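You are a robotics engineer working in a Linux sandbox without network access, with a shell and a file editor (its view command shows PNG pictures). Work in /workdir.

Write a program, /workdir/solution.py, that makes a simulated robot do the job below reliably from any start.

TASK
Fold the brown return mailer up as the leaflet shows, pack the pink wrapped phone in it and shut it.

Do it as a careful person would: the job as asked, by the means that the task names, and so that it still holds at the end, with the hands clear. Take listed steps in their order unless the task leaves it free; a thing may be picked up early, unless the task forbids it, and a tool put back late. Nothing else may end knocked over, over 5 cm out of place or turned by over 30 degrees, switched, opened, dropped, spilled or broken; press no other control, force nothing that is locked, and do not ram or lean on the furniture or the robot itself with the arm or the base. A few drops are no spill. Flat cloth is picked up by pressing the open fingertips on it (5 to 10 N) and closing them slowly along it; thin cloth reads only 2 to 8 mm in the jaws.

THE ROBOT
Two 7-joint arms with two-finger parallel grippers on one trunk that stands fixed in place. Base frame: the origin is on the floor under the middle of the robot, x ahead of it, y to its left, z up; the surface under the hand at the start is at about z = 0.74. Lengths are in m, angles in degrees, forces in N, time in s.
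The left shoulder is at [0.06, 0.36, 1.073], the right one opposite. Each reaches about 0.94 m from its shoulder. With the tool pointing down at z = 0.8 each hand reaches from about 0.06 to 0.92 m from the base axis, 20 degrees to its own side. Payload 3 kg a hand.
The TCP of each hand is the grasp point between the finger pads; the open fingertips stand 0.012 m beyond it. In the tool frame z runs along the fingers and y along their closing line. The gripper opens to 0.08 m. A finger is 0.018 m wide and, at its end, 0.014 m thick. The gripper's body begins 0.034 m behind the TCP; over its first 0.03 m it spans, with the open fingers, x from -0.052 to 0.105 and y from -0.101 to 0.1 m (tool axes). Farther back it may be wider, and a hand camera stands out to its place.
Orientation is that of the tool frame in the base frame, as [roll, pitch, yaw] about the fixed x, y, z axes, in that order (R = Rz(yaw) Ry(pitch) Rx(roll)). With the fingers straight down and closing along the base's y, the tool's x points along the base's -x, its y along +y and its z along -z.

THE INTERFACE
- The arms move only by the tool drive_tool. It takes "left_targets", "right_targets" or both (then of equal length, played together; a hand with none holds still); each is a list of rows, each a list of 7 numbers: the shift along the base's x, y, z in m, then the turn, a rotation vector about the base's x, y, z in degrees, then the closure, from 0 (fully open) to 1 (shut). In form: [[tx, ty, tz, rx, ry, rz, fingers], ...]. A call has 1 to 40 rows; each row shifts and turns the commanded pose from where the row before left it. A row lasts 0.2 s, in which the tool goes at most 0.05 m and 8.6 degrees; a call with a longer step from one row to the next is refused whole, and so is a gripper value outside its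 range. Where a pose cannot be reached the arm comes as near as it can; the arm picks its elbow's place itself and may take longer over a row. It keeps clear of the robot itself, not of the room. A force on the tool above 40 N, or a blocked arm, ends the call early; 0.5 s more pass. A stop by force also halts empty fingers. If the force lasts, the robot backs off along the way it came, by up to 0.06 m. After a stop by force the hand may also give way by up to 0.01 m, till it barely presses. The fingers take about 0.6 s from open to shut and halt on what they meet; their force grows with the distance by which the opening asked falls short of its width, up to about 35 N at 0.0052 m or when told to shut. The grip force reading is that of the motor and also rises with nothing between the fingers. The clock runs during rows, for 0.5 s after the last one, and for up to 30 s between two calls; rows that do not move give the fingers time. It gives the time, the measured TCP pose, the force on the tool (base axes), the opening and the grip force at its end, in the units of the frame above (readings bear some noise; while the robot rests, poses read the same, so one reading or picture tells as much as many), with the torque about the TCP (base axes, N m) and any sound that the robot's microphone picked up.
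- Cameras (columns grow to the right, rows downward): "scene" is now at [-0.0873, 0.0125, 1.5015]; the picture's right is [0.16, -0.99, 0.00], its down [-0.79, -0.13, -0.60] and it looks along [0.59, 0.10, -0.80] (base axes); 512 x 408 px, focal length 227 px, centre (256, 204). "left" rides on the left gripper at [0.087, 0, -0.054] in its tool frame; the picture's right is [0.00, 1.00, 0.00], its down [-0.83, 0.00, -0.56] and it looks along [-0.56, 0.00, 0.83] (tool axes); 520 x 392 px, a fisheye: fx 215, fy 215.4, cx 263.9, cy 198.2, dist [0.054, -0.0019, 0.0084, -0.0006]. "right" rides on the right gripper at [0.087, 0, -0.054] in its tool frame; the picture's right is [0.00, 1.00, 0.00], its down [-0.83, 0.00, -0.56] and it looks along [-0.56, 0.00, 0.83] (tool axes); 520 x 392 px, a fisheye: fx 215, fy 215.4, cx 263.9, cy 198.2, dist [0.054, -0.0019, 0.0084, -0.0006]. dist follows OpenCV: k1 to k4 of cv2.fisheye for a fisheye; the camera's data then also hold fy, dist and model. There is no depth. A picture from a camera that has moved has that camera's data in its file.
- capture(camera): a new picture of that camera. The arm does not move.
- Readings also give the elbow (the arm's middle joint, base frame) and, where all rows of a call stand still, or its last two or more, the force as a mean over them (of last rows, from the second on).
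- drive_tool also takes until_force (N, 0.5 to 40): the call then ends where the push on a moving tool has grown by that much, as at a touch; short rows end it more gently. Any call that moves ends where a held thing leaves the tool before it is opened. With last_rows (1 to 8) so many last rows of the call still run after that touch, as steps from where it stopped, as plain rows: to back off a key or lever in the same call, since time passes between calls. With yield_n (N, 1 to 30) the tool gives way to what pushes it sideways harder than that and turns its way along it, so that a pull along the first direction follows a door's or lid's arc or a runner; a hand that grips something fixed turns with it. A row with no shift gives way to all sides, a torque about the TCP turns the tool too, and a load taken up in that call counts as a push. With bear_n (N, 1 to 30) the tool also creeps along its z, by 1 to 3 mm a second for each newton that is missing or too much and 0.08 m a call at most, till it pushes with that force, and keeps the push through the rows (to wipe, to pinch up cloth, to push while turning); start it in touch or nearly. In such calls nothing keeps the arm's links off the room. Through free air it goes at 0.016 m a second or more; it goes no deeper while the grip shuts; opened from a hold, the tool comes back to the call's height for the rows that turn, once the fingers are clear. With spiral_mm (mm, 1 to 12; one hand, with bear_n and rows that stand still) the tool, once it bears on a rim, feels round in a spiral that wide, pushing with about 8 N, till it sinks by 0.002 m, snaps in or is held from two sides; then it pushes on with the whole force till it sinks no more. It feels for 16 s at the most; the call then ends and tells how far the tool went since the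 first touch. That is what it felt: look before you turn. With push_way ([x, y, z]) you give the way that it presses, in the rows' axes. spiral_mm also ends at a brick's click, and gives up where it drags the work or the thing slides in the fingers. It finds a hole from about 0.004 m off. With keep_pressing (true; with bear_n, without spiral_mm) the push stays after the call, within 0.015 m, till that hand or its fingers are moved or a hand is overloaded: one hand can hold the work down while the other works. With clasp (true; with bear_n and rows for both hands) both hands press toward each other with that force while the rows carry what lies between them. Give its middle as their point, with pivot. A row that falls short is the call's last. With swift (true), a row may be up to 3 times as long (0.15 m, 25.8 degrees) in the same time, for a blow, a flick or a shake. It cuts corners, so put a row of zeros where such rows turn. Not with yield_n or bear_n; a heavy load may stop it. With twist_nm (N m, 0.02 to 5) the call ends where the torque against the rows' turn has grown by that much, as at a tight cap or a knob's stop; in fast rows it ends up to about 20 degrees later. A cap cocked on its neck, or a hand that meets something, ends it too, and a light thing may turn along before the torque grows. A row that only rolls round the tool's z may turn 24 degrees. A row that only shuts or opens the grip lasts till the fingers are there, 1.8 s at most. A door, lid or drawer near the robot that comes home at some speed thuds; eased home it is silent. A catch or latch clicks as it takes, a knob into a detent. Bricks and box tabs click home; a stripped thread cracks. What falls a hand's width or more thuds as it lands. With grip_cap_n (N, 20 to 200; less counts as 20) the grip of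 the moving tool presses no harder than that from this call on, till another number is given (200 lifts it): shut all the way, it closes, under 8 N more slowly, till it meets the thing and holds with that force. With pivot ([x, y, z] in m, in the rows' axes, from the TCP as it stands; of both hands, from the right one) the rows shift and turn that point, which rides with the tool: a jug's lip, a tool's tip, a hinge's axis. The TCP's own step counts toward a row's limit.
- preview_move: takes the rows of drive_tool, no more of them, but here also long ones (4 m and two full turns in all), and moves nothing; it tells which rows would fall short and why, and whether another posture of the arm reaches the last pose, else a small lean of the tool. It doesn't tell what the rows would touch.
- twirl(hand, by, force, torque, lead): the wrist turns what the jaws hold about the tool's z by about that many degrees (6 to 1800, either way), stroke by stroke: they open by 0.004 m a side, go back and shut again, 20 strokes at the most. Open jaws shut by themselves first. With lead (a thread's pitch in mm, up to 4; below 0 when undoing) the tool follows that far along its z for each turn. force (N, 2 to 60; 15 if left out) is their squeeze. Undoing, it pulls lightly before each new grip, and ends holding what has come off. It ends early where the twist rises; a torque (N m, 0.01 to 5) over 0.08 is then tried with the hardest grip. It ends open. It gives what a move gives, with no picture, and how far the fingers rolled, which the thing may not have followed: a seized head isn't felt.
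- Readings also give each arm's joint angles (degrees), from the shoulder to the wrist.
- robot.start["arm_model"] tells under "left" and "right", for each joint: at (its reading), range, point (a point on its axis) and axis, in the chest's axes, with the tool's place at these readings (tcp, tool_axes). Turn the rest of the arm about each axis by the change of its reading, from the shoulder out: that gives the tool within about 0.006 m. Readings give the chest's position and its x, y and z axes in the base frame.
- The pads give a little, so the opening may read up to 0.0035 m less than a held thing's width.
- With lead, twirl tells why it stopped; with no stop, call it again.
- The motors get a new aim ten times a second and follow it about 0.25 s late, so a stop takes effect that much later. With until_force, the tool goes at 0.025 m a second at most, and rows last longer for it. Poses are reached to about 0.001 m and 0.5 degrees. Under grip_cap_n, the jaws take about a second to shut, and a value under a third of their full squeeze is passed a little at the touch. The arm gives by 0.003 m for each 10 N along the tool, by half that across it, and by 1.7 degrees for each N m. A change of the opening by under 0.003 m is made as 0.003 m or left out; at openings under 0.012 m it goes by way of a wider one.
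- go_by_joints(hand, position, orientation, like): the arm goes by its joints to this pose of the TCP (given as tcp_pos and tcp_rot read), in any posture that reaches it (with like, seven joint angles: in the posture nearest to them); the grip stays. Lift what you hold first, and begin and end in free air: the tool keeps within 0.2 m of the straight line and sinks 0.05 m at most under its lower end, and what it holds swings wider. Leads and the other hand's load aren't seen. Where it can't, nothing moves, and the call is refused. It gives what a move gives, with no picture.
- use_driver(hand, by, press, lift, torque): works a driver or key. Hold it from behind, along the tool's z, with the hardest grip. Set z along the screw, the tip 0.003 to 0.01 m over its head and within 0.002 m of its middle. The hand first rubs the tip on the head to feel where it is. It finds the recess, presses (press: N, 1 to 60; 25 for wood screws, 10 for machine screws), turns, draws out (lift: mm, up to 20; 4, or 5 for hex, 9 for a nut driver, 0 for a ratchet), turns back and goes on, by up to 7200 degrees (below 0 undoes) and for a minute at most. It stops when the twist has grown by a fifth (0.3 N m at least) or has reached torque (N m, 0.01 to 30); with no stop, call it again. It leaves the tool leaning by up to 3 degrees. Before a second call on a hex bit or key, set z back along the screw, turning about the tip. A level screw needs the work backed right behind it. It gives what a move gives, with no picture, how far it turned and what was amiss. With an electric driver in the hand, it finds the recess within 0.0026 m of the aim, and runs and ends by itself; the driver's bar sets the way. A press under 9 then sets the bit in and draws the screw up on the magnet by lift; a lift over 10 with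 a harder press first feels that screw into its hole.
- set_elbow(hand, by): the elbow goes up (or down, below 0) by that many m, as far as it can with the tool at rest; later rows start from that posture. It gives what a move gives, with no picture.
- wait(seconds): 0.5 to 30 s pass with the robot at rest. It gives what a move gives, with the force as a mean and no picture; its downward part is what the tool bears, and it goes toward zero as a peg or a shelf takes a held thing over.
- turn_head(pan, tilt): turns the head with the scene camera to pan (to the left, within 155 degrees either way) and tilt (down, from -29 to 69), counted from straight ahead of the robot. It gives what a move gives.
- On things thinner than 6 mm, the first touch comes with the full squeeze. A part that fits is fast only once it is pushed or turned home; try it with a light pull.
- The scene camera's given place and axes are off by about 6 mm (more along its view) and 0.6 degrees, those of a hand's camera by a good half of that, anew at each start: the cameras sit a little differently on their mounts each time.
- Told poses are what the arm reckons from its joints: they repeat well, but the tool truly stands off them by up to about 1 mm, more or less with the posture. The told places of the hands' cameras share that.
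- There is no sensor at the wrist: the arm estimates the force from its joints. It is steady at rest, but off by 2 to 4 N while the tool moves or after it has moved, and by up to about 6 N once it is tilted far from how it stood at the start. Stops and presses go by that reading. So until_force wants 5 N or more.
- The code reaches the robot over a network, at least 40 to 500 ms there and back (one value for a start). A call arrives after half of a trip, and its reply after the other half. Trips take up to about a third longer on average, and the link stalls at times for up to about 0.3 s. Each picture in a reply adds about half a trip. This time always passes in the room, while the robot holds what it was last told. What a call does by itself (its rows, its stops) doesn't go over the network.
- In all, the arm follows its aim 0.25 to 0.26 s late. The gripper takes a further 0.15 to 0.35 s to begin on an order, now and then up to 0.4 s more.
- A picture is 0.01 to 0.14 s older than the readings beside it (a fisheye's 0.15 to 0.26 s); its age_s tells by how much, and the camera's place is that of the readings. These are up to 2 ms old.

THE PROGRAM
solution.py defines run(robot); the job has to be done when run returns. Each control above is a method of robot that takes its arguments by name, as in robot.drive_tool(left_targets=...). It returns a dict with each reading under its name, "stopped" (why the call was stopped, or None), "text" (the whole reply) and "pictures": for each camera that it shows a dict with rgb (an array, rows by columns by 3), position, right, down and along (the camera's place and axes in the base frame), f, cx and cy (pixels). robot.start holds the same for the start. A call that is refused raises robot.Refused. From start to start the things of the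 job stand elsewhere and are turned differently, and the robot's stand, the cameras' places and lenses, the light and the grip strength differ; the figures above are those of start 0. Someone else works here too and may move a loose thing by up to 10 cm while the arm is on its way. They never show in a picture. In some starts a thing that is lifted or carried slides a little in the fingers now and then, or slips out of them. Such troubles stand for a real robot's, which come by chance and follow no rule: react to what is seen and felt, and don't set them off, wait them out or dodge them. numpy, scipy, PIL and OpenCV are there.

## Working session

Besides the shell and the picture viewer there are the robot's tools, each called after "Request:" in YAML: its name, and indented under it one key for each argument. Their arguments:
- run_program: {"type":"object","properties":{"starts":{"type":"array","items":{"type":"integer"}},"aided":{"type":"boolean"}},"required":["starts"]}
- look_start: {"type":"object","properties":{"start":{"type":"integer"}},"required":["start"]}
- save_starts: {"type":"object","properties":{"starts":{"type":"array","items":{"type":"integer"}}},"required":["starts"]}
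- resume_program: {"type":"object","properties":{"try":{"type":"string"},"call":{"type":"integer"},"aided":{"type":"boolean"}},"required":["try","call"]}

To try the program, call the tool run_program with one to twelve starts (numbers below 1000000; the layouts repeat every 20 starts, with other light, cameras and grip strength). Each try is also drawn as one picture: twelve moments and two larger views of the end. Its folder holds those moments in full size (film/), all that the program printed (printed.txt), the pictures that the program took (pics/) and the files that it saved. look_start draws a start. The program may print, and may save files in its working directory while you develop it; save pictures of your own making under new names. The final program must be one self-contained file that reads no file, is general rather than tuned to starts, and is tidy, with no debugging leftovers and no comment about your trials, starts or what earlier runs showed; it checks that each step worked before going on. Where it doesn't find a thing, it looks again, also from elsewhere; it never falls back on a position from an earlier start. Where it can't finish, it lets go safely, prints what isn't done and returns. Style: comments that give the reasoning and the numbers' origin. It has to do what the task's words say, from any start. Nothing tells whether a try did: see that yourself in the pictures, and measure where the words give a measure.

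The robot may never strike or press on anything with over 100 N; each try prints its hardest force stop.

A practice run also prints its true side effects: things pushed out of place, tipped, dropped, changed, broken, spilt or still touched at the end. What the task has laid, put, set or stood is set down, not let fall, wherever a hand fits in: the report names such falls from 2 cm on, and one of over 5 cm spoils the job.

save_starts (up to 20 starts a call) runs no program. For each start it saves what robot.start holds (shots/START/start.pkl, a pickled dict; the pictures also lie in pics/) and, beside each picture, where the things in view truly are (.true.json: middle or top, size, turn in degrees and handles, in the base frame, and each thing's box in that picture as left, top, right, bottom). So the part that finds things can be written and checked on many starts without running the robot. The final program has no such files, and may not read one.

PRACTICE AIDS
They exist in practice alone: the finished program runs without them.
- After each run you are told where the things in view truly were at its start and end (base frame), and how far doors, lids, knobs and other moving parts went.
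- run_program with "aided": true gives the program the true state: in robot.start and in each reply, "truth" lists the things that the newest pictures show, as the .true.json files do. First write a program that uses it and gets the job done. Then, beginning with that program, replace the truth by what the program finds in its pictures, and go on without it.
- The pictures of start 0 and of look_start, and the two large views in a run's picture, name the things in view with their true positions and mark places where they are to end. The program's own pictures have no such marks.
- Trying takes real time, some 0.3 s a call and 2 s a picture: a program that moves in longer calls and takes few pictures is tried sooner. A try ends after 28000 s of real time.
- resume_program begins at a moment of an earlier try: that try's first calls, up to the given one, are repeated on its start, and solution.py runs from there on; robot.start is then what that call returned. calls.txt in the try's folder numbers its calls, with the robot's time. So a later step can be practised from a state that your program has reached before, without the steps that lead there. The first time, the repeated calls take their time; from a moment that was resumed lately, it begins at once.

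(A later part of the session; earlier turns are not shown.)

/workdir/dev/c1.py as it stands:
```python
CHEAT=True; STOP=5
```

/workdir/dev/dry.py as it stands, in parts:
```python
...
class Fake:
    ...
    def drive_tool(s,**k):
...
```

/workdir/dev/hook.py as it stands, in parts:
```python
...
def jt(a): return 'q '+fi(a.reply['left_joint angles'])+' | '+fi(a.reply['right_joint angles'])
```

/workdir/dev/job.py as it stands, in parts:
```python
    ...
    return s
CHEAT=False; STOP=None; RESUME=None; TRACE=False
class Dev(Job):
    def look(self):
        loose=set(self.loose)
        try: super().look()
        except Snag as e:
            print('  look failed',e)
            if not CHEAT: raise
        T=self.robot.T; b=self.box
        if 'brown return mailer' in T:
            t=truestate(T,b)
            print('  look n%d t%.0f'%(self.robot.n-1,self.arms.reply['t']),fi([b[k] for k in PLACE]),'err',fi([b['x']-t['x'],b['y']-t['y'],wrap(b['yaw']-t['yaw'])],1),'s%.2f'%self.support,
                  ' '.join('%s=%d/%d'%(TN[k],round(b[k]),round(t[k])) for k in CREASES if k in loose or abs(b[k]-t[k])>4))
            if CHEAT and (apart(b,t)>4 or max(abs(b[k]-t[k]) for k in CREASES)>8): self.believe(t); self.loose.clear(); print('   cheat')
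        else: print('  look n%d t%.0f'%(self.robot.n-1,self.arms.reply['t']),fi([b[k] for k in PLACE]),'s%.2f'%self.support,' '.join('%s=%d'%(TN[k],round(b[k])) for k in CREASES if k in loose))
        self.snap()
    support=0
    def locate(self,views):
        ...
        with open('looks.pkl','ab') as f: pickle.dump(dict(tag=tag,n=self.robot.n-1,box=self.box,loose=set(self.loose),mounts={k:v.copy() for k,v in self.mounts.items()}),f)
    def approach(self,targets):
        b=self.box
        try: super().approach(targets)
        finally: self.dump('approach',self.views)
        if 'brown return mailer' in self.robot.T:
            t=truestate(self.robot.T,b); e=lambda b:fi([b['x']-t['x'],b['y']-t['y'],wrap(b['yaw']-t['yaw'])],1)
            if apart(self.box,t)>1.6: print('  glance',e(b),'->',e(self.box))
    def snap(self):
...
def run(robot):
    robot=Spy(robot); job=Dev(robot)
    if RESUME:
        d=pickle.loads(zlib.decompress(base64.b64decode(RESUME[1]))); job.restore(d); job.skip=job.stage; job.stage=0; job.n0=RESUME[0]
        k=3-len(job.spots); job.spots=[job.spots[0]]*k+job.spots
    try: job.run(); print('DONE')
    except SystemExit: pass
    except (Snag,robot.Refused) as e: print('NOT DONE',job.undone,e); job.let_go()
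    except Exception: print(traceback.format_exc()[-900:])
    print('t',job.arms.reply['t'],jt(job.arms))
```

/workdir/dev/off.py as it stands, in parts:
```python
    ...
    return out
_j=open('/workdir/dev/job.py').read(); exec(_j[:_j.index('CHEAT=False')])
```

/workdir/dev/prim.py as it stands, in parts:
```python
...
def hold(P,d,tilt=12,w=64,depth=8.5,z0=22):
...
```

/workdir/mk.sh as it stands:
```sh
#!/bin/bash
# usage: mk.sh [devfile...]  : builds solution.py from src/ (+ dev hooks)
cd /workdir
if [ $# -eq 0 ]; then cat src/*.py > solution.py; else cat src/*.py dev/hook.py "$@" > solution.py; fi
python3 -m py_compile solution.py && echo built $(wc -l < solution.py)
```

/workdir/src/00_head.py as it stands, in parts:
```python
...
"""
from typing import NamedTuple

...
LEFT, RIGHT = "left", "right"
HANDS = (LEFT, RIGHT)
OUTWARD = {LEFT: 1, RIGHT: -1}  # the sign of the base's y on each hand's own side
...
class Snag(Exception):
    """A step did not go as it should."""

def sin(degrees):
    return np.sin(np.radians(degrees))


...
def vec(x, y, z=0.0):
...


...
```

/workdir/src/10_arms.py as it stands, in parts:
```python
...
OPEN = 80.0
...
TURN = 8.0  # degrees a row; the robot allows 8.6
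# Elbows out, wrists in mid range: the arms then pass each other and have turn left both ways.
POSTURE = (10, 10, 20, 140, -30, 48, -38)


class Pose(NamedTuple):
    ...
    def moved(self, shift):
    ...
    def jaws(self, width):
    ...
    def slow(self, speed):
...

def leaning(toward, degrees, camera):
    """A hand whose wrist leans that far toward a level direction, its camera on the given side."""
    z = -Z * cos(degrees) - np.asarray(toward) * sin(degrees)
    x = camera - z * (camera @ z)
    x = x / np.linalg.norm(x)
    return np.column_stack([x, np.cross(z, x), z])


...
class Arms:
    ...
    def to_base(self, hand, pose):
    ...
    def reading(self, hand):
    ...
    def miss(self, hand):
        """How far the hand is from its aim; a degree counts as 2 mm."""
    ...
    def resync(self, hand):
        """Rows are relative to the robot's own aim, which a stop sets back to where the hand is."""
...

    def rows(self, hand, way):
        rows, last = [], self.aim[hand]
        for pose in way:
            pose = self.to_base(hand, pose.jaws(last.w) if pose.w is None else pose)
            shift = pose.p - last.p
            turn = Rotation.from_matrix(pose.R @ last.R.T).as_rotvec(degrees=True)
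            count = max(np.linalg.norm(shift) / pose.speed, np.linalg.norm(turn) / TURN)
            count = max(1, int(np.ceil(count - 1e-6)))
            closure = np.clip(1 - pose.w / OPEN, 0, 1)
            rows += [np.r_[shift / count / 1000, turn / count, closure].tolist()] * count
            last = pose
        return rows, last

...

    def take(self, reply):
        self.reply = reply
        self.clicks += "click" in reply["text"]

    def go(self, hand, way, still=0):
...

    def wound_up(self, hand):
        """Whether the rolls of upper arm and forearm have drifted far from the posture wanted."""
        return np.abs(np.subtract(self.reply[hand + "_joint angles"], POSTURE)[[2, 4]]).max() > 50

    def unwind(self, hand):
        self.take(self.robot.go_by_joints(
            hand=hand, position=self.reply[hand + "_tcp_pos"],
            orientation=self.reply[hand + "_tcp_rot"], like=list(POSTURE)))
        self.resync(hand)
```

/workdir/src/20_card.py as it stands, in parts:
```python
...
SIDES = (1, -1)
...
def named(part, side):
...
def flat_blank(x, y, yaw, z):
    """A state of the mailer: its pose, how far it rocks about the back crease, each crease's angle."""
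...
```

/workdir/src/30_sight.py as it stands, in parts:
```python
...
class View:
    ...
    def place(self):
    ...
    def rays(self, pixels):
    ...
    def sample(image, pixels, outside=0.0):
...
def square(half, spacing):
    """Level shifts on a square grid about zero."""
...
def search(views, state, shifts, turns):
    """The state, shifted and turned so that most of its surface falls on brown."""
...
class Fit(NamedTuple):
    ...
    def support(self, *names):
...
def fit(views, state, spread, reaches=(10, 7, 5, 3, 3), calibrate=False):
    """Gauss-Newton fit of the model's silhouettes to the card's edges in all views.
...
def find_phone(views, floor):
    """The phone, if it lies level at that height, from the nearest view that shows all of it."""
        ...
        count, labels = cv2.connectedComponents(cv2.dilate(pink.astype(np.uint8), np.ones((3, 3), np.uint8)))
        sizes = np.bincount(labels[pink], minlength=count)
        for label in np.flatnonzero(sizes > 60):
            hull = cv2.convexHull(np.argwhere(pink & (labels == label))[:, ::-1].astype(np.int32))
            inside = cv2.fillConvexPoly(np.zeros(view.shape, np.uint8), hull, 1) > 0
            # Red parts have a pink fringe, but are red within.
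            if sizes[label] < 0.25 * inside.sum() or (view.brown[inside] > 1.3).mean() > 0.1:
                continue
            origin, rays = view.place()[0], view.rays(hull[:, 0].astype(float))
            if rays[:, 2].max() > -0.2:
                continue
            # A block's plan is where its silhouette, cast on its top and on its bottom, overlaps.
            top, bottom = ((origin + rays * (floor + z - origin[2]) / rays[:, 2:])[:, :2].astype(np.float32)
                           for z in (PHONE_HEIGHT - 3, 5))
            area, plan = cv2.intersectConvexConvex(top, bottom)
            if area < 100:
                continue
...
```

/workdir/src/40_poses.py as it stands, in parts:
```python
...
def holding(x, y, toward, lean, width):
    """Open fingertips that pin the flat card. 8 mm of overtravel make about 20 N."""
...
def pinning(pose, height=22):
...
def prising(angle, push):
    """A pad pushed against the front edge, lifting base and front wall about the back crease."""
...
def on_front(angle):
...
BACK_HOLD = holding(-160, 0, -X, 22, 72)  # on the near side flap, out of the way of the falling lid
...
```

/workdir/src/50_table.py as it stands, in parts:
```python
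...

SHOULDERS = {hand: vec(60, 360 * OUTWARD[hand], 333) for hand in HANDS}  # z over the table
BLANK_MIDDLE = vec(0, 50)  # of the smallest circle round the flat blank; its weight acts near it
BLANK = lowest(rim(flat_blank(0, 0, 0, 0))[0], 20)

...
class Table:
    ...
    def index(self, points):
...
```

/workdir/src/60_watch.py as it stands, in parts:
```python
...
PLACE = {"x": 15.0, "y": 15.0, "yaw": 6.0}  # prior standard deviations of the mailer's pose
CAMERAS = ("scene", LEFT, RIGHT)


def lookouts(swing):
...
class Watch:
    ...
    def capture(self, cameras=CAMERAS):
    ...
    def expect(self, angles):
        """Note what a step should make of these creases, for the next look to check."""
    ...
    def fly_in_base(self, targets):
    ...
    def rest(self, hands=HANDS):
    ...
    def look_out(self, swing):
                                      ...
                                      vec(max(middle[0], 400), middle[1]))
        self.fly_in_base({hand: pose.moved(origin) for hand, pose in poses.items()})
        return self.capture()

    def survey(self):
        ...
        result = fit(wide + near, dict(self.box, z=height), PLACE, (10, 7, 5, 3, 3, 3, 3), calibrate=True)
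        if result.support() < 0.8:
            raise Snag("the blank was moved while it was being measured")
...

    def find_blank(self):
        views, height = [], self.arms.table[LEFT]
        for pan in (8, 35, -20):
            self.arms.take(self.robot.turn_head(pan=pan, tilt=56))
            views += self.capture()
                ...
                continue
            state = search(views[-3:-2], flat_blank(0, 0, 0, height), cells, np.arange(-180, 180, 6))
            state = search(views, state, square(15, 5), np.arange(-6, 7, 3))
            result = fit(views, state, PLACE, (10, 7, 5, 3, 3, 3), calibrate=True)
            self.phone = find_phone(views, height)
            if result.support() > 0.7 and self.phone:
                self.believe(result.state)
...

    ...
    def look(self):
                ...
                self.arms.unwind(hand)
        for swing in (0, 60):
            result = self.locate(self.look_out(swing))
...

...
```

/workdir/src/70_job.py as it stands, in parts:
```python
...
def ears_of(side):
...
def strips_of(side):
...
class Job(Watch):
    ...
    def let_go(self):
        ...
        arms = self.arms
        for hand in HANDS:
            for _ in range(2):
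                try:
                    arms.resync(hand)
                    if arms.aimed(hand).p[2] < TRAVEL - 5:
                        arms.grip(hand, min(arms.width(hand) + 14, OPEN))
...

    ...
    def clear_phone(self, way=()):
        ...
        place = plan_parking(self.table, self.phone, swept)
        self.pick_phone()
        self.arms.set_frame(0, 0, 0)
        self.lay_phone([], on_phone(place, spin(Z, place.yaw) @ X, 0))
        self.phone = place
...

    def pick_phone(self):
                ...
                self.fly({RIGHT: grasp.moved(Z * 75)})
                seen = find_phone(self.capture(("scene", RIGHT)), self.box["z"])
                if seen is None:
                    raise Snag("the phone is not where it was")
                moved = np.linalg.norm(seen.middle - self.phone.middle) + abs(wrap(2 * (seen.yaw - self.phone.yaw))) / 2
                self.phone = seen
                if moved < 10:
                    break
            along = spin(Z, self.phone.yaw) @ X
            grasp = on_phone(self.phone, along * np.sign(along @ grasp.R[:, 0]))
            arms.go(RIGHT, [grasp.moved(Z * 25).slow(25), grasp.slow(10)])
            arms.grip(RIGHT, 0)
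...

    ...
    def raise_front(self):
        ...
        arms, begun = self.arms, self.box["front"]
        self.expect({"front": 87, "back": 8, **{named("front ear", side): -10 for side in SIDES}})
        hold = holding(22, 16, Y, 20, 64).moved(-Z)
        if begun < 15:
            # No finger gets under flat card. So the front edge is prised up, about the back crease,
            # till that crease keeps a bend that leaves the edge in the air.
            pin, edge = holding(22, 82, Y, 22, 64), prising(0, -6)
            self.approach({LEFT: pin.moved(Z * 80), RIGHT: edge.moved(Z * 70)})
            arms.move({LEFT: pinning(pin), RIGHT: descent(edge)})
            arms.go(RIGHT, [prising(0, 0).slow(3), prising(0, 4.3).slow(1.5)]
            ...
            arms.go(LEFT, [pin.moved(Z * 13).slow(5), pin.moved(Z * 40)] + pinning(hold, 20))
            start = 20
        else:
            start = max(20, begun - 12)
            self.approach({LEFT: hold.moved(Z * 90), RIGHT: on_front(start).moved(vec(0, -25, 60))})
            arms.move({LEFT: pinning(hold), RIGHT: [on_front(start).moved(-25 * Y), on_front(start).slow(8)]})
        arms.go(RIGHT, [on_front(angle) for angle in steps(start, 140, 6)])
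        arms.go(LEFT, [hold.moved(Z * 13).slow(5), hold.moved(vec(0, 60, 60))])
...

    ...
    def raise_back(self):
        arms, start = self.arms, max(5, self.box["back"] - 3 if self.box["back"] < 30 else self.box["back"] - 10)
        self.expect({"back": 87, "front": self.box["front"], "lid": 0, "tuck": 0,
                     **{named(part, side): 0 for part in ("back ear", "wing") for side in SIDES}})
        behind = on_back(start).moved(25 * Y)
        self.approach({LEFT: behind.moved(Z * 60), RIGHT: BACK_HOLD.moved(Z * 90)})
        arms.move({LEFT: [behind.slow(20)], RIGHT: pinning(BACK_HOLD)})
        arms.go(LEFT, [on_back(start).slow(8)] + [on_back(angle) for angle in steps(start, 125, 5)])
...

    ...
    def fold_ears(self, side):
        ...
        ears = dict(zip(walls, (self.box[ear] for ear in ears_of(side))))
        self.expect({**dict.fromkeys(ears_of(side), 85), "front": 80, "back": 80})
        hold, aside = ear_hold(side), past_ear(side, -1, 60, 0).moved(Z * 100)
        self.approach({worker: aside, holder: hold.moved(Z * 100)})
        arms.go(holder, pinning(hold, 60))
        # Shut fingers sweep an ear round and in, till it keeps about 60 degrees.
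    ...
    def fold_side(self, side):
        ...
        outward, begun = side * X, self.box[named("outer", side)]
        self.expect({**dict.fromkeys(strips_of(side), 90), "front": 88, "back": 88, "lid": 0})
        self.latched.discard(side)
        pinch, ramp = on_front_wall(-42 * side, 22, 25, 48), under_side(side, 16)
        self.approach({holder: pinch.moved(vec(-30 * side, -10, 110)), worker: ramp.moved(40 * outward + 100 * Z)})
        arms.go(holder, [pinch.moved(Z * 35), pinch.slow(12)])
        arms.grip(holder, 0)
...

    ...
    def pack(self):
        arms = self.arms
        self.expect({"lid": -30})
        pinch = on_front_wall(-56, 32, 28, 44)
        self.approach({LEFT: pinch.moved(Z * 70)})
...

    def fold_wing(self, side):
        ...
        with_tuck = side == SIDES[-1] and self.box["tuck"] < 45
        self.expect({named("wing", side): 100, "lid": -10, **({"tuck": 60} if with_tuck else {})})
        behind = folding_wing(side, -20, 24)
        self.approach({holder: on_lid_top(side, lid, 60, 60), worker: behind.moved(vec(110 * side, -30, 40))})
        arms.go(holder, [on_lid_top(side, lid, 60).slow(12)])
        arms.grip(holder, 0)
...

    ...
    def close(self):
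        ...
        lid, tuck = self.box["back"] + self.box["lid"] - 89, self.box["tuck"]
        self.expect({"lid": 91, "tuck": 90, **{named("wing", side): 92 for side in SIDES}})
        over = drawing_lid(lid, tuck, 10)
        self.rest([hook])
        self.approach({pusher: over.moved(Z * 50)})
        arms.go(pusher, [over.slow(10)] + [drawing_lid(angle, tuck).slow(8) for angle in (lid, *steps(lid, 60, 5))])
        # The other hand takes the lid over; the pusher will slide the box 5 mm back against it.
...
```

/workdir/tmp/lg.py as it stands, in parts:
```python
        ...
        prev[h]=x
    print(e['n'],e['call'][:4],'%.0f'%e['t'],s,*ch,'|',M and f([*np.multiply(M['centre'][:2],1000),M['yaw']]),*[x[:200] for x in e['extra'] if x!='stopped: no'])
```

```bash
cd /workdir; python3 - <<'E'
s=open('src/10_arms.py').read()
a=s.index('    def rows(self'); b=s.index('    def take(self')
s=s[:a]+'''    def legs(self, hand, way):
        """For each pose of a way: the step to it as a row would give it, and the rows that it takes."""
        legs, last = [], self.aim[hand]
        for pose in way:
            pose = self.to_base(hand, pose.jaws(last.w) if pose.w is None else pose)
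            shift = pose.p - last.p
            turn = Rotation.from_matrix(pose.R @ last.R.T).as_rotvec(degrees=True)
            count = max(np.linalg.norm(shift) / pose.speed, np.linalg.norm(turn) / TURN)
            legs.append(Leg(np.r_[shift / 1000, turn], max(1, int(np.ceil(count - 1e-6))), pose))
            last = pose
        return legs

    def move(self, ways, still=0):
        """Play a list of poses for each hand named, pose for pose in step; then stand still."""
        legs = {hand: self.legs(hand, way) for hand, way in ways.items()}
        counts = [max(leg.count for leg in pair if leg) for pair in zip_longest(*legs.values())]
        rows = {}
        for hand, own in legs.items():
            rows[hand] = [[*(leg.step / count).tolist(), float(np.clip(1 - leg.end.w / OPEN, 0, 1))]
                          for leg, count in zip(own, counts) for _ in range(count)]
            rows[hand] += [[0.0] * 6 + rows[hand][-1][6:]] * (sum(counts) + still - len(rows[hand]))
        ends = {hand: own[-1].end for hand, own in legs.items()}
        for first in range(0, sum(counts) + still, 40):
            self.take(self.robot.drive_tool(
                **{hand + "_targets": own[first:first + 40] for hand, own in rows.items()}))
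            if self.reply["stopped"] or "out of reach" in self.reply["text"]:
                return self.cut_short(ways, ends, still)
        self.aim.update(ends)

    def cut_short(self, ways, ends, still):
        for hand in ways:
            self.aim[hand] = self.reading(hand).jaws(ends[hand].w)
        why = self.reply["stopped"]
        if not why:
            raise OutOfReach("a pose is out of reach")
        # Card that gives way between closing jaws is reported as lost, though nothing was held.
        if "left the tool" not in why or max(np.linalg.norm(ends[hand].p - self.aim[hand].p) for hand in ways) > 15:
            raise Snag(why)
        self.move({hand: [way[-1].slow(5)] for hand, way in ways.items()}, still)

    def reach(self, ways):
        """A move that ends in free air, where the hands have to arrive within 2.5 mm."""
        for _ in range(3):
            try:
                self.move(ways, still=2)
            except OutOfReach:
                ways = {hand: way[-2:] for hand, way in ways.items()}
                continue
            ways = {hand: way[-1:] for hand, way in ways.items() if self.miss(hand) > 2.5}
            if not ways:
                return
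            for hand in ways:
                self.resync(hand)
        raise Snag("a hand cannot reach its place")

'''+s[b:]
s=s.replace('''def leaning(''','''class Leg(NamedTuple):
    step: np.ndarray
    count: int
    end: Pose


def leaning(''',1)
s=s.replace('''# Elbows out, wrists in mid range: the arms then pass each other and have turn left both ways.
POSTURE = (10, 10, 20, 140, -30, 48, -38)
''','''POSTURE = (0, -30, 0, 150, 0, 60, -90)  # elbow up, hand down, camera outward; no joint near its end
''')
s=s.replace('''POSTURE)[[2, 4]]).max() > 50''','''POSTURE)[[2, 4]]).max() > 70''')
open('src/10_arms.py','w').write(s)
s=open('src/00_head.py').read()
s=s.replace('from typing import','from itertools import zip_longest\nfrom typing import')
s=s.replace('''def sin(''','''class OutOfReach(Snag):
    """An arm came only near a pose."""


def sin(''',1)
open('src/00_head.py','w').write(s)

s=open('src/60_watch.py').read()
s=s.replace('''        for hand in HANDS:
            arms.unwind(hand)
        wide''','''        wide''')
s=s.replace('''            state = search(views[-3:-2], flat_blank(0, 0, 0, height), cells, np.arange(-180, 180, 6))
            state = search(views, state, square(15, 5), np.arange(-6, 7, 3))
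''','''            # The blank fits into its own outline fairly well in three ways, so its edges must decide.
            guesses = [search(views, flat_blank(0, 0, 0, height), cells, sector + np.arange(-12, 13, 6))
                       for sector in range(0, 360, 30)]
            state = max((fit(views, guess, PLACE, (10, 10, 7, 5)) for guess in guesses), key=Fit.support).state
''')
s=s.replace("if result.support() > 0.7 and self.phone:","if result.support() > 0.6 and self.phone:").replace("if result.support() < 0.8:","if result.support() < 0.7:")
s=s.replace('''        self.fly_in_base({hand: pose.moved(origin) for hand, pose in poses.items()})
        return''','''        poses = {hand: pose.moved(origin) for hand, pose in poses.items()}
        self.fly_in_base(poses)
        for hand in filter(self.arms.wound_up, HANDS):
            self.rest([hand])
            self.arms.unwind(hand)
            self.fly_in_base({hand: poses[hand]})
        return''')
s=s.replace('''        for hand in HANDS:
            if self.arms.wound_up(hand):
                self.rest([hand])
                self.arms.unwind(hand)
        for swing''','''        for swing''')
s=s.replace('''    def approach(self''','''    def seek_phone(self):
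        """With the right hand high and out of the way; the head turns back afterwards."""
        self.rest([RIGHT])
        for pan in (HEAD_PAN, -25, 40):
            self.arms.take(self.robot.turn_head(pan=pan, tilt=HEAD_TILT))
            phone = find_phone(self.capture(), self.box["z"])
            if phone:
                break
        self.arms.take(self.robot.turn_head(pan=HEAD_PAN, tilt=HEAD_TILT))
        if phone is None:
            raise Snag("the phone is not to be seen")
        return phone

    def approach(self''')
s=s.replace("for pan in (8, 35, -20):","for pan in (HEAD_PAN, 40, -25):").replace("pan=pan, tilt=56","pan=pan, tilt=HEAD_TILT")
s=s.replace('''CAMERAS = ("scene", LEFT, RIGHT)
''','''CAMERAS = ("scene", LEFT, RIGHT)
HEAD_PAN, HEAD_TILT = 8, 56  # toward the middle of both arms' reach
''')
open('src/60_watch.py','w').write(s)

s=open('src/70_job.py').read()
s=s.replace('''                seen = find_phone(self.capture(("scene", RIGHT)), self.box["z"])
                if seen is None:
                    raise Snag("the phone is not where it was")
''','''                seen = find_phone(self.capture([RIGHT]), self.box["z"])
                if seen is None:
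                    self.phone = self.seek_phone()
                    continue
''').replace('''                if moved < 10:
                    break
''','''                if moved < 10:
                    break
            else:
                raise Snag("the phone does not stay where it was seen")
''')
open('src/70_job.py','w').write(s)

s=open('src/30_sight.py').read()
s=s.replace('''            origin, rays = view.place()[0], view.rays(hull[:, 0].astype(float))
            if rays[:, 2].max() > -0.2:
                continue
''','''            origin, rays = view.place()[0], view.rays(hull[:, 0].astype(float))
            cut_off = view.sample(view.hidden, hull + 2 * square(1, 1)[:, :2], 1.0).any()
            if cut_off or rays[:, 2].max() > -0.2:
                continue
''')
open('src/30_sight.py','w').write(s)
s=open('dev/job.py').read()
s=s.replace("        self.snap()\n    support","        if TRACE: print('   ',jt(self.arms))\n        self.snap()\n    support")
open('dev/job.py','w').write(s)
E
python3 tmp/d3.py; echo "CHEAT=True; STOP=7; TRACE=True" > dev/c1.py; ./mk.sh dev/job.py dev/c1.py
```

```text
5 scene 2,0,0 | 6 left 2,-1,1 | 7 right -1,3,0 | 9 scene 3,-0,0 | 10 left 2,-0,1 | 11 right -1,3,0 | 13 scene None | 14 left None | 15 right -1,1,0 | 24 scene None | 25 left 3,-0,-0 | 26 right 4,-1,0 | 28 scene None | 29 right 3,0,0 | 38 scene None | 39 left None | 40 right None | 42 scene None | 43 right 2,3,-0 | 45 scene None | 46 right 3,2,-0 | 57 scene None | 58 left None | 59 right None | built 1854
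```

Request:
run_program:
  starts: [17]
  aided: true

```text
start 17: the program ran to its end; ended at 135 s after 95 calls; force stops 0; side effects: none; picture: runs/088_start17/film.png
truly, at the start (base frame, m): brown return mailer middle [0.426, 0.065, 0.741], turned -17.0 degrees; pink wrapped phone middle [0.539, -0.114, 0.751], turned 156.0 degrees; brown return mailer inside top [0.427, 0.068, 0.743], turned -17.0 degrees; red front shell middle [0.564, -0.318, 0.751], turned -90.0 degrees; white keypad middle [0.424, -0.318, 0.756], turned -90.0 degrees; brown return mailer right front ear middle [0.512, -0.038, 0.741], turned to -0.0 degrees (shut 90.0, open 0.0); green keypad board middle [0.564, -0.403, 0.754], turned -90.0 degrees; small display middle [0.424, -0.403, 0.755], turned -90.0 degrees; large parts board middle [0.507, -0.403, 0.746], turned -90.0 degrees; brown return mailer front wall middle [0.405, -0.006, 0.741], turned to 0.0 degrees (shut 90.0, open 0.0); brown return mailer tuck flap middle [0.49, 0.27, 0.741], turned to -0.0 degrees (shut 90.0, open 0.0); brown return mailer right inner wall middle [0.586, 0.016, 0.741], turned to 0.0 degrees (shut 90.0, open 0.0); brown return mailer right wall top middle [0.562, 0.023, 0.741], turned to 0.0 degrees (shut 90.0, open 0.0); brown return mailer lid middle [0.469, 0.205, 0.741], turned to -0.0 degrees (shut 90.0, open 0.0); brown return mailer right outer wall middle [0.537, 0.03, 0.741], turned to -0.0 degrees (shut 90.0, open 0.0); brown return mailer left lid wing middle [0.376, 0.235, 0.741], turned to 0.0 degrees (shut 90.0, open 0.0)
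truly, at the end (base frame, m): brown return mailer middle [0.461, 0.111, 0.742], turned 0.0 degrees; pink wrapped phone middle [0.633, -0.179, 0.751], turned -150.0 degrees; brown return mailer inside top [0.461, 0.115, 0.743], turned 0.0 degrees; brown return mailer tuck flap middle [0.461, 0.326, 0.742], turned to -0.0 degrees (shut 90.0, open 0.0); brown return mailer front wall middle [0.461, 0.037, 0.742], turned to 0.1 degrees (shut 90.0, open 0.0); brown return mailer lid middle [0.461, 0.257, 0.742], turned to 0.1 degrees (shut 90.0, open 0.0); brown return mailer left lid wing middle [0.363, 0.259, 0.742], turned to 0.0 degrees (shut 90.0, open 0.0); brown return mailer right lid wing middle [0.559, 0.259, 0.742], turned to 0.0 degrees (shut 90.0, open 0.0); brown return mailer left front ear middle [0.349, 0.038, 0.742], turned to -0.0 degrees (shut 90.0, open 0.0); brown return mailer right front ear middle [0.573, 0.038, 0.742], turned to 0.1 degrees (shut 90.0, open 0.0); brown return mailer back wall middle [0.461, 0.185, 0.742], turned to 0.0 degrees (shut 90.0, open 0.0); brown return mailer left outer wall middle [0.345, 0.111, 0.742], turned to 0.0 degrees (shut 90.0, open 0.0); brown return mailer right outer wall middle [0.577, 0.111, 0.742], turned to 0.0 degrees (shut 90.0, open 0.0); brown return mailer left back ear middle [0.349, 0.183, 0.742], turned to -0.0 degrees (shut 90.0, open 0.0); brown return mailer right back ear middle [0.573, 0.183, 0.742], turned to 0.0 degrees (shut 90.0, open 0.0); brown return mailer left wall top middle [0.319, 0.111, 0.742], turned to -0.0 degrees (shut 90.0, open 0.0)
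truly, parts that move: brown return mailer right front ear turns from 90 (shut) to 0 (open) degrees: -0 at the start, -0 to 0.1 on the way, 0.1 at the end; brown return mailer front wall turns from 90 (shut) to 0 (open) degrees: 0 at the start, 0 to 0.1 on the way, 0.1 at the end; brown return mailer tuck flap turns from 90 (shut) to 0 (open) degrees: -0 at the start, -0 to -0 on the way, -0 at the end; brown return mailer right inner wall turns from 90 (shut) to 0 (open) degrees: 0 at the start, 0 to 0 on the way, -0 at the end; brown return mailer right wall top turns from 90 (shut) to 0 (open) degrees: 0 at the start, 0 to 0 on the way, -0 at the end; brown return mailer lid turns from 90 (shut) to 0 (open) degrees: -0 at the start, -0 to 0.1 on the way, 0.1 at the end; brown return mailer right outer wall turns from 90 (shut) to 0 (open) degrees: -0 at the start, -0 to -0 on the way, 0 at the end; brown return mailer left lid wing turns from 90 (shut) to 0 (open) degrees: 0 at the start, 0 to 0 on the way, 0 at the end
1 find the mailer and the phone
  spots ['460,110', '440,110', '410,50'] tab 740.1,739.9
2 slide the blank to a free spot
  look n35 t49 426,65,-17 err -0.3,-0.4,0.1 s0.83 
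    q 37,-20,-28,157,4,38,-83 | 25,-4,12,143,18,34,-66
  look n47 t65 460,111,0 err -0.6,0.1,0.1 s0.91 
    q 43,-20,-42,154,-2,40,-86 | 13,4,27,135,13,35,-60
3 raise the front wall
Trying again to raise the front wall: the mailer has been moved
  look n59 t82 460,111,0 err -0.8,-0.0,0.2 s0.90 fwall=0/0 bwall=0/0 Rfear=1/0 Lfear=7/0
    q 45,-21,-44,154,-3,40,-85 | 15,4,25,134,13,35,-60
Trying again to raise the front wall: the mailer has been moved
  look n71 t100 460,111,0 err -0.9,-0.2,0.0 s0.89 fwall=0/0 bwall=0/0 Rfear=13/0 Lfear=3/0
   cheat
    q 46,-21,-45,154,-4,41,-84 | 15,4,25,134,13,35,-60
Trying again to raise the front wall: the mailer has been moved
  look n83 t117 460,111,0 err -0.7,-0.0,0.1 s0.91 fwall=0/0 bwall=0/0 Rfear=1/0 Lfear=3/0
    q 47,-21,-46,154,-4,41,-84 | 15,4,25,134,13,35,-60
Trying again to raise the front wall: the mailer has been moved
  look n95 t135 460,111,0 err -0.8,-0.1,0.1 s0.91 fwall=0/0 bwall=0/0 Rfear=1/0 Lfear=3/0
    q 48,-22,-48,154,-6,41,-83 | 15,4,25,134,12,35,-59
NOT DONE raise the front wall it does not work after several tries
t 134.9 q 48,-22,-48,154,-6,41,-83 | 15,4,25,134,12,35,-59
```

```bash
cd /workdir; python3 - <<'E'
import re
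s=open('src/70_job.py').read()
def mv(exp,after):
    global s
    assert s.count(exp)==1,exp
    s=s.replace(exp,'')
    assert s.count(after)==1,after
    s=s.replace(after,after+exp)
e='''        self.expect({"front": 87, "back": 8, **{named("front ear", side): -10 for side in SIDES}})
'''
s=s.replace(e,'')
s=s.replace('''        if begun < 15:
            # No finger gets under flat card. So the front edge is prised up, about the back crease,
            # till that crease keeps a bend that leaves the edge in the air.
            pin, edge = holding(22, 82, Y, 22, 64), prising(0, -6)
            self.approach({LEFT: pin.moved(Z * 80), RIGHT: edge.moved(Z * 70)})
''','''        pin, edge, start = holding(22, 82, Y, 22, 64), prising(0, -6), max(20, begun - 12)
        self.approach({LEFT: pin.moved(Z * 80), RIGHT: edge.moved(Z * 80)})
'''+e+'''        if begun < 15:
            # No finger gets under flat card. So the front edge is prised up, about the back crease,
            # till that crease keeps a bend that leaves the edge in the air.
''')
s=s.replace('''            start = 20
        else:
            start = max(20, begun - 12)
            self.approach({LEFT: hold.moved(Z * 90), RIGHT: on_front(start).moved(vec(0, -25, 60))})
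            arms.move({LEFT: pinning(hold), RIGHT: [on_front(start).moved(-25 * Y), on_front(start).slow(8)]})
''','''        else:
            arms.go(RIGHT, [on_front(start).moved(vec(0, -25, 60)), on_front(start).moved(-25 * Y)])
            arms.go(LEFT, pinning(hold, 60))
            arms.go(RIGHT, [on_front(start).slow(8)])
''')
mv('''        self.expect({"back": 87, "front": self.box["front"], "lid": 0, "tuck": 0,
                     **{named(part, side): 0 for part in ("back ear", "wing") for side in SIDES}})
''','''RIGHT: BACK_HOLD.moved(Z * 90)})
''')
mv('''        self.expect({**dict.fromkeys(ears_of(side), 85), "front": 80, "back": 80})
''','''holder: hold.moved(Z * 100)})
''')
mv('''        self.expect({**dict.fromkeys(strips_of(side), 90), "front": 88, "back": 88, "lid": 0})
        self.latched.discard(side)
''','''worker: ramp.moved(40 * outward + 100 * Z)})
''')
mv('''        self.expect({"lid": -30})
''','''        self.pick_phone()
        # The hand is wider than the box: it comes in over the front wall and pushes the lid back.
''')
mv('''        self.expect({named("wing", side): 100, "lid": -10, **({"tuck": 60} if with_tuck else {})})
''','''worker: behind.moved(vec(110 * side, -30, 40))})
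''')
mv('''        self.expect({"lid": 91, "tuck": 90, **{named("wing", side): 92 for side in SIDES}})
''','''        self.approach({pusher: over.moved(Z * 50)})
''')
open('src/70_job.py','w').write(s)
E
cat > rs.sh <<'E'
#!/bin/bash
# usage: rs.sh run call "flags" [extra dev files] : builds a solution that resumes from runs/run/snap_call.pkl
cd /workdir
python3 - "$1" "$2" "$3" <<'P'
import sys,glob,zlib,base64
f=glob.glob('runs/%s*/snap_%s.pkl'%(sys.argv[1],sys.argv[2]))[0]
open('dev/c1.py','w').write('RESUME=(%s,"%s")\n%s\n'%(sys.argv[2],base64.b64encode(zlib.compress(open(f,'rb').read())).decode(),sys.argv[3]))
print(f)
P
shift 3
./mk.sh dev/job.py dev/c1.py "$@"
E
chmod +x rs.sh; ./rs.sh 088 47 "CHEAT=True; STOP=7; TRACE=True"; sed -n 44,50p runs/088_start17/calls.txt | cut -c1-150
```

```text
runs/088_start17/snap_47.pkl
built 1854
44 65.1 s drive_tool
45 65.2 s capture
46 65.4 s capture
47 65.5 s capture
48 70.3 s drive_tool
49 70.3 s capture
50 70.5 s capture
```

Request:
resume_program:
  try: "088_start17"
  call: 47
  aided: true

```text
start 17: the program ran to its end; ended at 172 s after 60 calls; force stops 0; side effects: none; picture: runs/089_start17/film.png
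truly, at the start (base frame, m): brown return mailer middle [0.426, 0.065, 0.741], turned -17.0 degrees; pink wrapped phone middle [0.539, -0.114, 0.751], turned 156.0 degrees; brown return mailer inside top [0.427, 0.068, 0.743], turned -17.0 degrees; red front shell middle [0.564, -0.318, 0.751], turned -90.0 degrees; white keypad middle [0.424, -0.318, 0.756], turned -90.0 degrees; brown return mailer right front ear middle [0.512, -0.038, 0.741], turned to -0.0 degrees (shut 90.0, open 0.0); green keypad board middle [0.564, -0.403, 0.754], turned -90.0 degrees; small display middle [0.424, -0.403, 0.755], turned -90.0 degrees; large parts board middle [0.507, -0.403, 0.746], turned -90.0 degrees; brown return mailer front wall middle [0.405, -0.006, 0.741], turned to 0.0 degrees (shut 90.0, open 0.0); brown return mailer tuck flap middle [0.49, 0.27, 0.741], turned to -0.0 degrees (shut 90.0, open 0.0); brown return mailer right inner wall middle [0.586, 0.016, 0.741], turned to 0.0 degrees (shut 90.0, open 0.0); brown return mailer right wall top middle [0.562, 0.023, 0.741], turned to 0.0 degrees (shut 90.0, open 0.0); brown return mailer lid middle [0.469, 0.205, 0.741], turned to -0.0 degrees (shut 90.0, open 0.0); brown return mailer right outer wall middle [0.537, 0.03, 0.741], turned to -0.0 degrees (shut 90.0, open 0.0); brown return mailer left lid wing middle [0.376, 0.235, 0.741], turned to 0.0 degrees (shut 90.0, open 0.0)
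truly, at the end (base frame, m): brown return mailer middle [0.465, 0.139, 0.741], turned -2.0 degrees; pink wrapped phone middle [0.633, -0.179, 0.751], turned -150.0 degrees; brown return mailer inside top [0.465, 0.143, 0.743], turned -2.0 degrees; brown return mailer tuck flap middle [0.471, 0.353, 0.755], turned to 0.2 degrees (shut 90.0, open 0.0); brown return mailer lid middle [0.469, 0.285, 0.749], turned to 0.1 degrees (shut 90.0, open 0.0); brown return mailer front wall middle [0.463, 0.065, 0.742], turned to 1.0 degrees (shut 90.0, open 0.0); brown return mailer left lid wing middle [0.372, 0.289, 0.749], turned to 0.1 degrees (shut 90.0, open 0.0); brown return mailer right lid wing middle [0.567, 0.284, 0.749], turned to 0.2 degrees (shut 90.0, open 0.0); brown return mailer right front ear middle [0.575, 0.063, 0.742], turned to 0.2 degrees (shut 90.0, open 0.0); brown return mailer back wall middle [0.467, 0.213, 0.743], turned to 4.6 degrees (shut 90.0, open 0.0); brown return mailer left front ear middle [0.351, 0.069, 0.742], turned to -0.0 degrees (shut 90.0, open 0.0); brown return mailer left back ear middle [0.355, 0.215, 0.743], turned to 0.1 degrees (shut 90.0, open 0.0); brown return mailer right outer wall middle [0.581, 0.136, 0.742], turned to 0.6 degrees (shut 90.0, open 0.0); brown return mailer right back ear middle [0.579, 0.208, 0.743], turned to 0.1 degrees (shut 90.0, open 0.0); brown return mailer left outer wall middle [0.349, 0.142, 0.742], turned to 0.6 degrees (shut 90.0, open 0.0); brown return mailer right wall top middle [0.607, 0.135, 0.742], turned to -0.0 degrees (shut 90.0, open 0.0)
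truly, parts that move: brown return mailer right front ear turns from 90 (shut) to 0 (open) degrees: -0 at the start, -0 to 0.2 on the way, 0.2 at the end; brown return mailer front wall turns from 90 (shut) to 0 (open) degrees: 0 at the start, 0 to 5.9 on the way, 1 at the end; brown return mailer tuck flap turns from 90 (shut) to 0 (open) degrees: -0 at the start, -0 to 0.2 on the way, 0.2 at the end; brown return mailer right inner wall turns from 90 (shut) to 0 (open) degrees: 0 at the start, 0 to 0 on the way, -0 at the end; brown return mailer right wall top turns from 90 (shut) to 0 (open) degrees: 0 at the start, 0 to 0 on the way, -0 at the end; brown return mailer lid turns from 90 (shut) to 0 (open) degrees: -0 at the start, -0.2 to 0.4 on the way, 0.1 at the end; brown return mailer right outer wall turns from 90 (shut) to 0 (open) degrees: -0 at the start, -0 to 1.6 on the way, 0.6 at the end; brown return mailer left lid wing turns from 90 (shut) to 0 (open) degrees: 0 at the start, 0 to 0.1 on the way, 0.1 at the end
2 slide the blank to a free spot
3 raise the front wall
Trying again to raise the front wall: a pose is out of reach
  look n15 t91 464,114,-0 err -0.5,0.8,-0.4 s0.91 fwall=0/1 bwall=3/3 Rfear=1/0 Lfear=3/0
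    q 44,-20,-43,154,-2,40,-86 | 14,4,27,134,13,35,-60
Trying again to raise the front wall: a pose is out of reach
  look n30 t118 464,122,-1 err -0.2,-0.1,-0.2 s0.91 fwall=0/1 bwall=3/4 Rfear=1/0 Lfear=2/0
    q 44,-19,-44,153,-2,41,-86 | 13,5,27,133,12,35,-60
Trying again to raise the front wall: a pose is out of reach
  look n45 t145 463,130,-1 err -0.5,0.4,0.5 s0.91 fwall=1/1 bwall=4/4 Rfear=2/0 Lfear=2/0
    q 45,-20,-46,153,-3,41,-86 | 14,6,27,132,11,35,-58
Trying again to raise the front wall: a pose is out of reach
  look n60 t172 464,139,-2 err -0.6,0.4,0.5 s0.91 fwall=0/1 bwall=4/5 Rfear=2/0 Lfear=3/0
    q 45,-20,-47,153,-4,41,-87 | 14,7,28,131,10,36,-56
NOT DONE raise the front wall it does not work after several tries
t 171.6 q 45,-20,-47,153,-4,41,-87 | 14,7,28,131,10,36,-56
```

```bash
cd /workdir; sed -i "s/\*\[x\[:200\] for x in e\['extra'\] if x!='stopped: no'\]/*[x[:200] for x in e['extra'] if x!='stopped: no' and 'joints allow' not in x]/" tmp/lg.py; python3 tmp/lg.py 089 0 12 -q; grep -l "^down" runs/0[3-7]*/printed.txt | tail -3;  f=$(grep -l "^ramp" runs/0[3-7]*/printed.txt | tail -1); head -14 $f
```

```text
0 star 66 l:-1,203,220 F-0,0,-0 w80 q43,-20,-42,154,-2,40,-86 r:-2,-118,219 F0,-0,-0 w80 q13,4,27,134,13,35,-60  | 461,111,0 taken
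1 driv 70 l:22,79,88 F-0,-0,-2 w64 q62,18,-41,143,69,34,-129 r:24,-80,94 F2,-0,-2 w46 q27,26,15,123,-7,29,46  | 461,111,0
5 driv 73 l:22,79,17 F-6,-0,26 w64 q57,31,-34,138,86,36,-142 r:24,-80,15 F1,-0,0 w46 q30,37,11,120,-10,21,48  | 461,111,0
6 driv 77 l:22,77,18 F-5,1,26 w64 q57,31,-34,138,86,36,-142 r:24,-66,66 F0,-10,1 w47 q30,32,13,120,-8,28,48  bwall=18 fwall=6 | 461,114,0 right hand out of reach, approached as far as the arm can: row 14 (row 14: the arm would meet the other arm; short by 0.01 m and 0.0 degrees)
7 driv 79 l:18,78,18 F1,-1,0 w78 q57,31,-34,138,85,36,-141 r:22,-61,66 F1,0,-0 w46 q30,32,13,120,-8,27,48  bwall=3 fwall=1 | 464,113,-1
8 driv 82 l:18,98,212 F-0,0,0 w78 q62,-11,-48,149,23,35,-94 r:21,-61,66 F1,0,-1 w46 q30,32,13,120,-8,27,48  | 464,113,0
9 driv 84 l:19,98,212 F-0,0,0 w78 q62,-11,-48,149,24,35,-94 r:21,-61,67 F1,1,-1 w60 q30,32,13,120,-8,27,48  | 464,113,0
10 driv 86 l:19,98,212 F0,0,0 w78 q62,-11,-48,149,24,35,-94 r:20,-66,220 F1,-1,-1 w60 q27,14,17,120,-2,44,44  | 464,113,0
11 driv 90 l:-4,204,211 F0,-0,0 w78 q44,-19,-43,154,-1,39,-87 r:-4,-116,221 F1,-1,-2 w80 q14,4,27,134,13,35,-60  | 464,113,0
12 driv 91 l:-4,204,220 F0,2,-0 w78 q44,-20,-43,154,-2,40,-86 r:-4,-116,221 F1,-1,-1 w80 q14,4,27,134,13,35,-60  | 464,113,0
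runs/068_start17/printed.txt
runs/070_start17/printed.txt
runs/072_start17/printed.txt
left [ 17.   4.  16. 138. -23.  53. -41.] [0.238, 0.4419, 1.3341]
right [ 20.   3.  12. 138. -22.  53. -41.] [0.2419, -0.4459, 1.33]
caged t=14.8 l:[  0.2 245.3  18.7] F[-0.6  4.5 -2.3] w58 r:[   0.5 -104.    18.5] F[-0.2 -6.5 -1.5] w58 {} [0.7 1.2 6.7] 0.0 0
there t=17.9 l:[-52.  328.8  18.9] F[-2.2  5.5 -1. ] w58 r:[50.  -5.  18.7] F[ 2.4 -6.8 -2. ] w58 {} [20.1 95.   6.7] 17.0 0
slid t=19.2 l:[ -0.1 251.7  86.6] F[-0.8 -1.3  0.7] w58 r:[   0.5 -111.7   87.4] F[ 0.3  0.1 -0.6] w58 {} [0.  1.  1.7] 0.0 0
down t=25.1 l:[22.  78.2 17.3] F[-3.5  2.1 24.2] w64 r:[ 24.6 -79.6  14.6] F[ 1.1 -0.4 -1.2] w46 {} [0.  0.  1.7] 0.0 0
rel t=30.1 l:[21.9 78.9 17.1] F[-4.   2.9 24.1] w64 r:[ 24.6 -75.9  69.4] F[ 1.   0.7 -1.2] w46 {'bwall': 9, 'lid': 0, 'Rout': 1, 'Lout': 1} [1.  1.  9.7] 0.0 9
ramp t=34.1 l:[22.  78.8 17.1] F[-3.5  1.9 23.6] w64 r:[ -22.3 -102.8   16.6] F[ 1.3 -0.3  0. ] w70 {'bwall': 9, 'lid': 0, 'Rout': 1, 'Lout': 1} [1.  1.  9.7] 0.0 9
press t=37.5 l:[22.2 10.5 16.9] F[-4.8  2.6 25.1] w64 r:[ -22.1 -103.2   14.9] F[ 1.5 -2.8 -5.1] w70 {'fwall': 18, 'bwall': 9, 'Rout': 1, 'lid': 0, 'Lout': 1} [0.  1.  0.7] 0.0 0
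s140 t=42.1 l:[22.2 10.5 16.9] F[-4.6  3.1 24.8] w64 r:[-21.3 -39.4  34.4] F[ 0.3 -1.9  3.5] w70 {'fwall': 134, 'bwall': 9, 'lid': 0} [0.  1.  0.7] 0.0 0
gone t=43.7 l:[22.1 71.1 68.3] F[-1.1 -3.1 -1.3] w64 r:[-21.3 -38.3  34.2] F[ 0.7 -0.7  4.1] w70 {'fwall': 134, 'bwall': 9} [0.  3.  0.7] 0.0 0
150 t=45.5 l:[21.8 71.5 68.2] F[-1.3 -2.3 -2. ] w64 r:[-21.3 -34.   33.4] F[-0.9 -1.3  6.9] w70 {'fwall': 137, 'bwall': 9, 'Lfear': -3, 'Rfear': -3} [0.  6.  0.7] -1.0 0
held t=66.1 l:[21.8 71.4 68.2] F[-1.4 -2.3 -2.1] w64 r:[-21.3 -33.6  33. ] F[-1.  -1.7  6.1] w70 {'fwall': 138, 'bwall': 9, 'Lfear': -5, 'Rfear': -5} [0.  6.  0.7] -1.0 0
back t=69.7 l:[22.1 71.7 67.9] F[-0.5 -0.7 -2.1] w64 r:[-22.  -98.5  81. ] F[ 1.9  1.1 -1.9] w70 {'bwall': 9, 'fwall': 82, 'Lfear': -1, 'Rfear': -1} [ 0.  22.   9.7] 0.0 10
```

```bash
cd /workdir; python3 - <<'E'
s=open('src/10_arms.py').read()
a=s.index('    def wound_up(')
s=s[:a]+'''    def unwind(self, hand):
        """The upper arm's roll drifts as the hand goes about; set it back, with the hand at rest."""
        if abs(self.reply[hand + "_joint angles"][2] - ARM_ROLL) < 15:
            return
        ahead, aside, _ = self.aim[hand].p - SHOULDERS[hand]
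        inward = -OUTWARD[hand] * np.degrees(np.arctan2(aside, ahead))
        like = [inward - ARM_ROLL, -10, ARM_ROLL, 145, 0, 40, inward - 90]
        self.take(self.robot.go_by_joints(
            hand=hand, position=self.reply[hand + "_tcp_pos"],
            orientation=self.reply[hand + "_tcp_rot"], like=[float(angle) for angle in like]))
        self.resync(hand)


'''
s=s.replace('''POSTURE = (0, -30, 0, 150, 0, 60, -90)  # elbow up, hand down, camera outward; no joint near its end
''','''SHOULDERS = {hand: vec(60, 360 * OUTWARD[hand], 333) for hand in HANDS}  # z over the table
ARM_ROLL = 30  # of the third joint: elbows and wrists then lie outward, and the hands can work close
''')
open('src/10_arms.py','w').write(s)
s=open('src/50_table.py').read()
s=s.replace('''SHOULDERS = {hand: vec(60, 360 * OUTWARD[hand], 333) for hand in HANDS}  # z over the table
''','')
open('src/50_table.py','w').write(s)
s=open('src/60_watch.py').read()
a=s.index("        poses = {hand: pose.moved(origin)"); b=s.index("        return self.capture()")
s=s[:a]+'''        self.fly_in_base({hand: pose.moved(origin) for hand, pose in poses.items()})
        if not swing:
            for hand in HANDS:
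                self.arms.unwind(hand)
'''+s[b:]
open('src/60_watch.py','w').write(s)
s=open('dev/job.py').read()
s=s.replace("    try: job.run()","    try:\n        if RESUME and RELOOK: job.look()\n        job.run()").replace("job.run(); print('DONE')","job.run(); print('DONE')").replace("TRACE=False","TRACE=False; RELOOK=False")
open('dev/job.py','w').write(s)
E
./rs.sh 088 47 "CHEAT=True; STOP=7; TRACE=True; RELOOK=True"
```

```text
runs/088_start17/snap_47.pkl
built 1856
```

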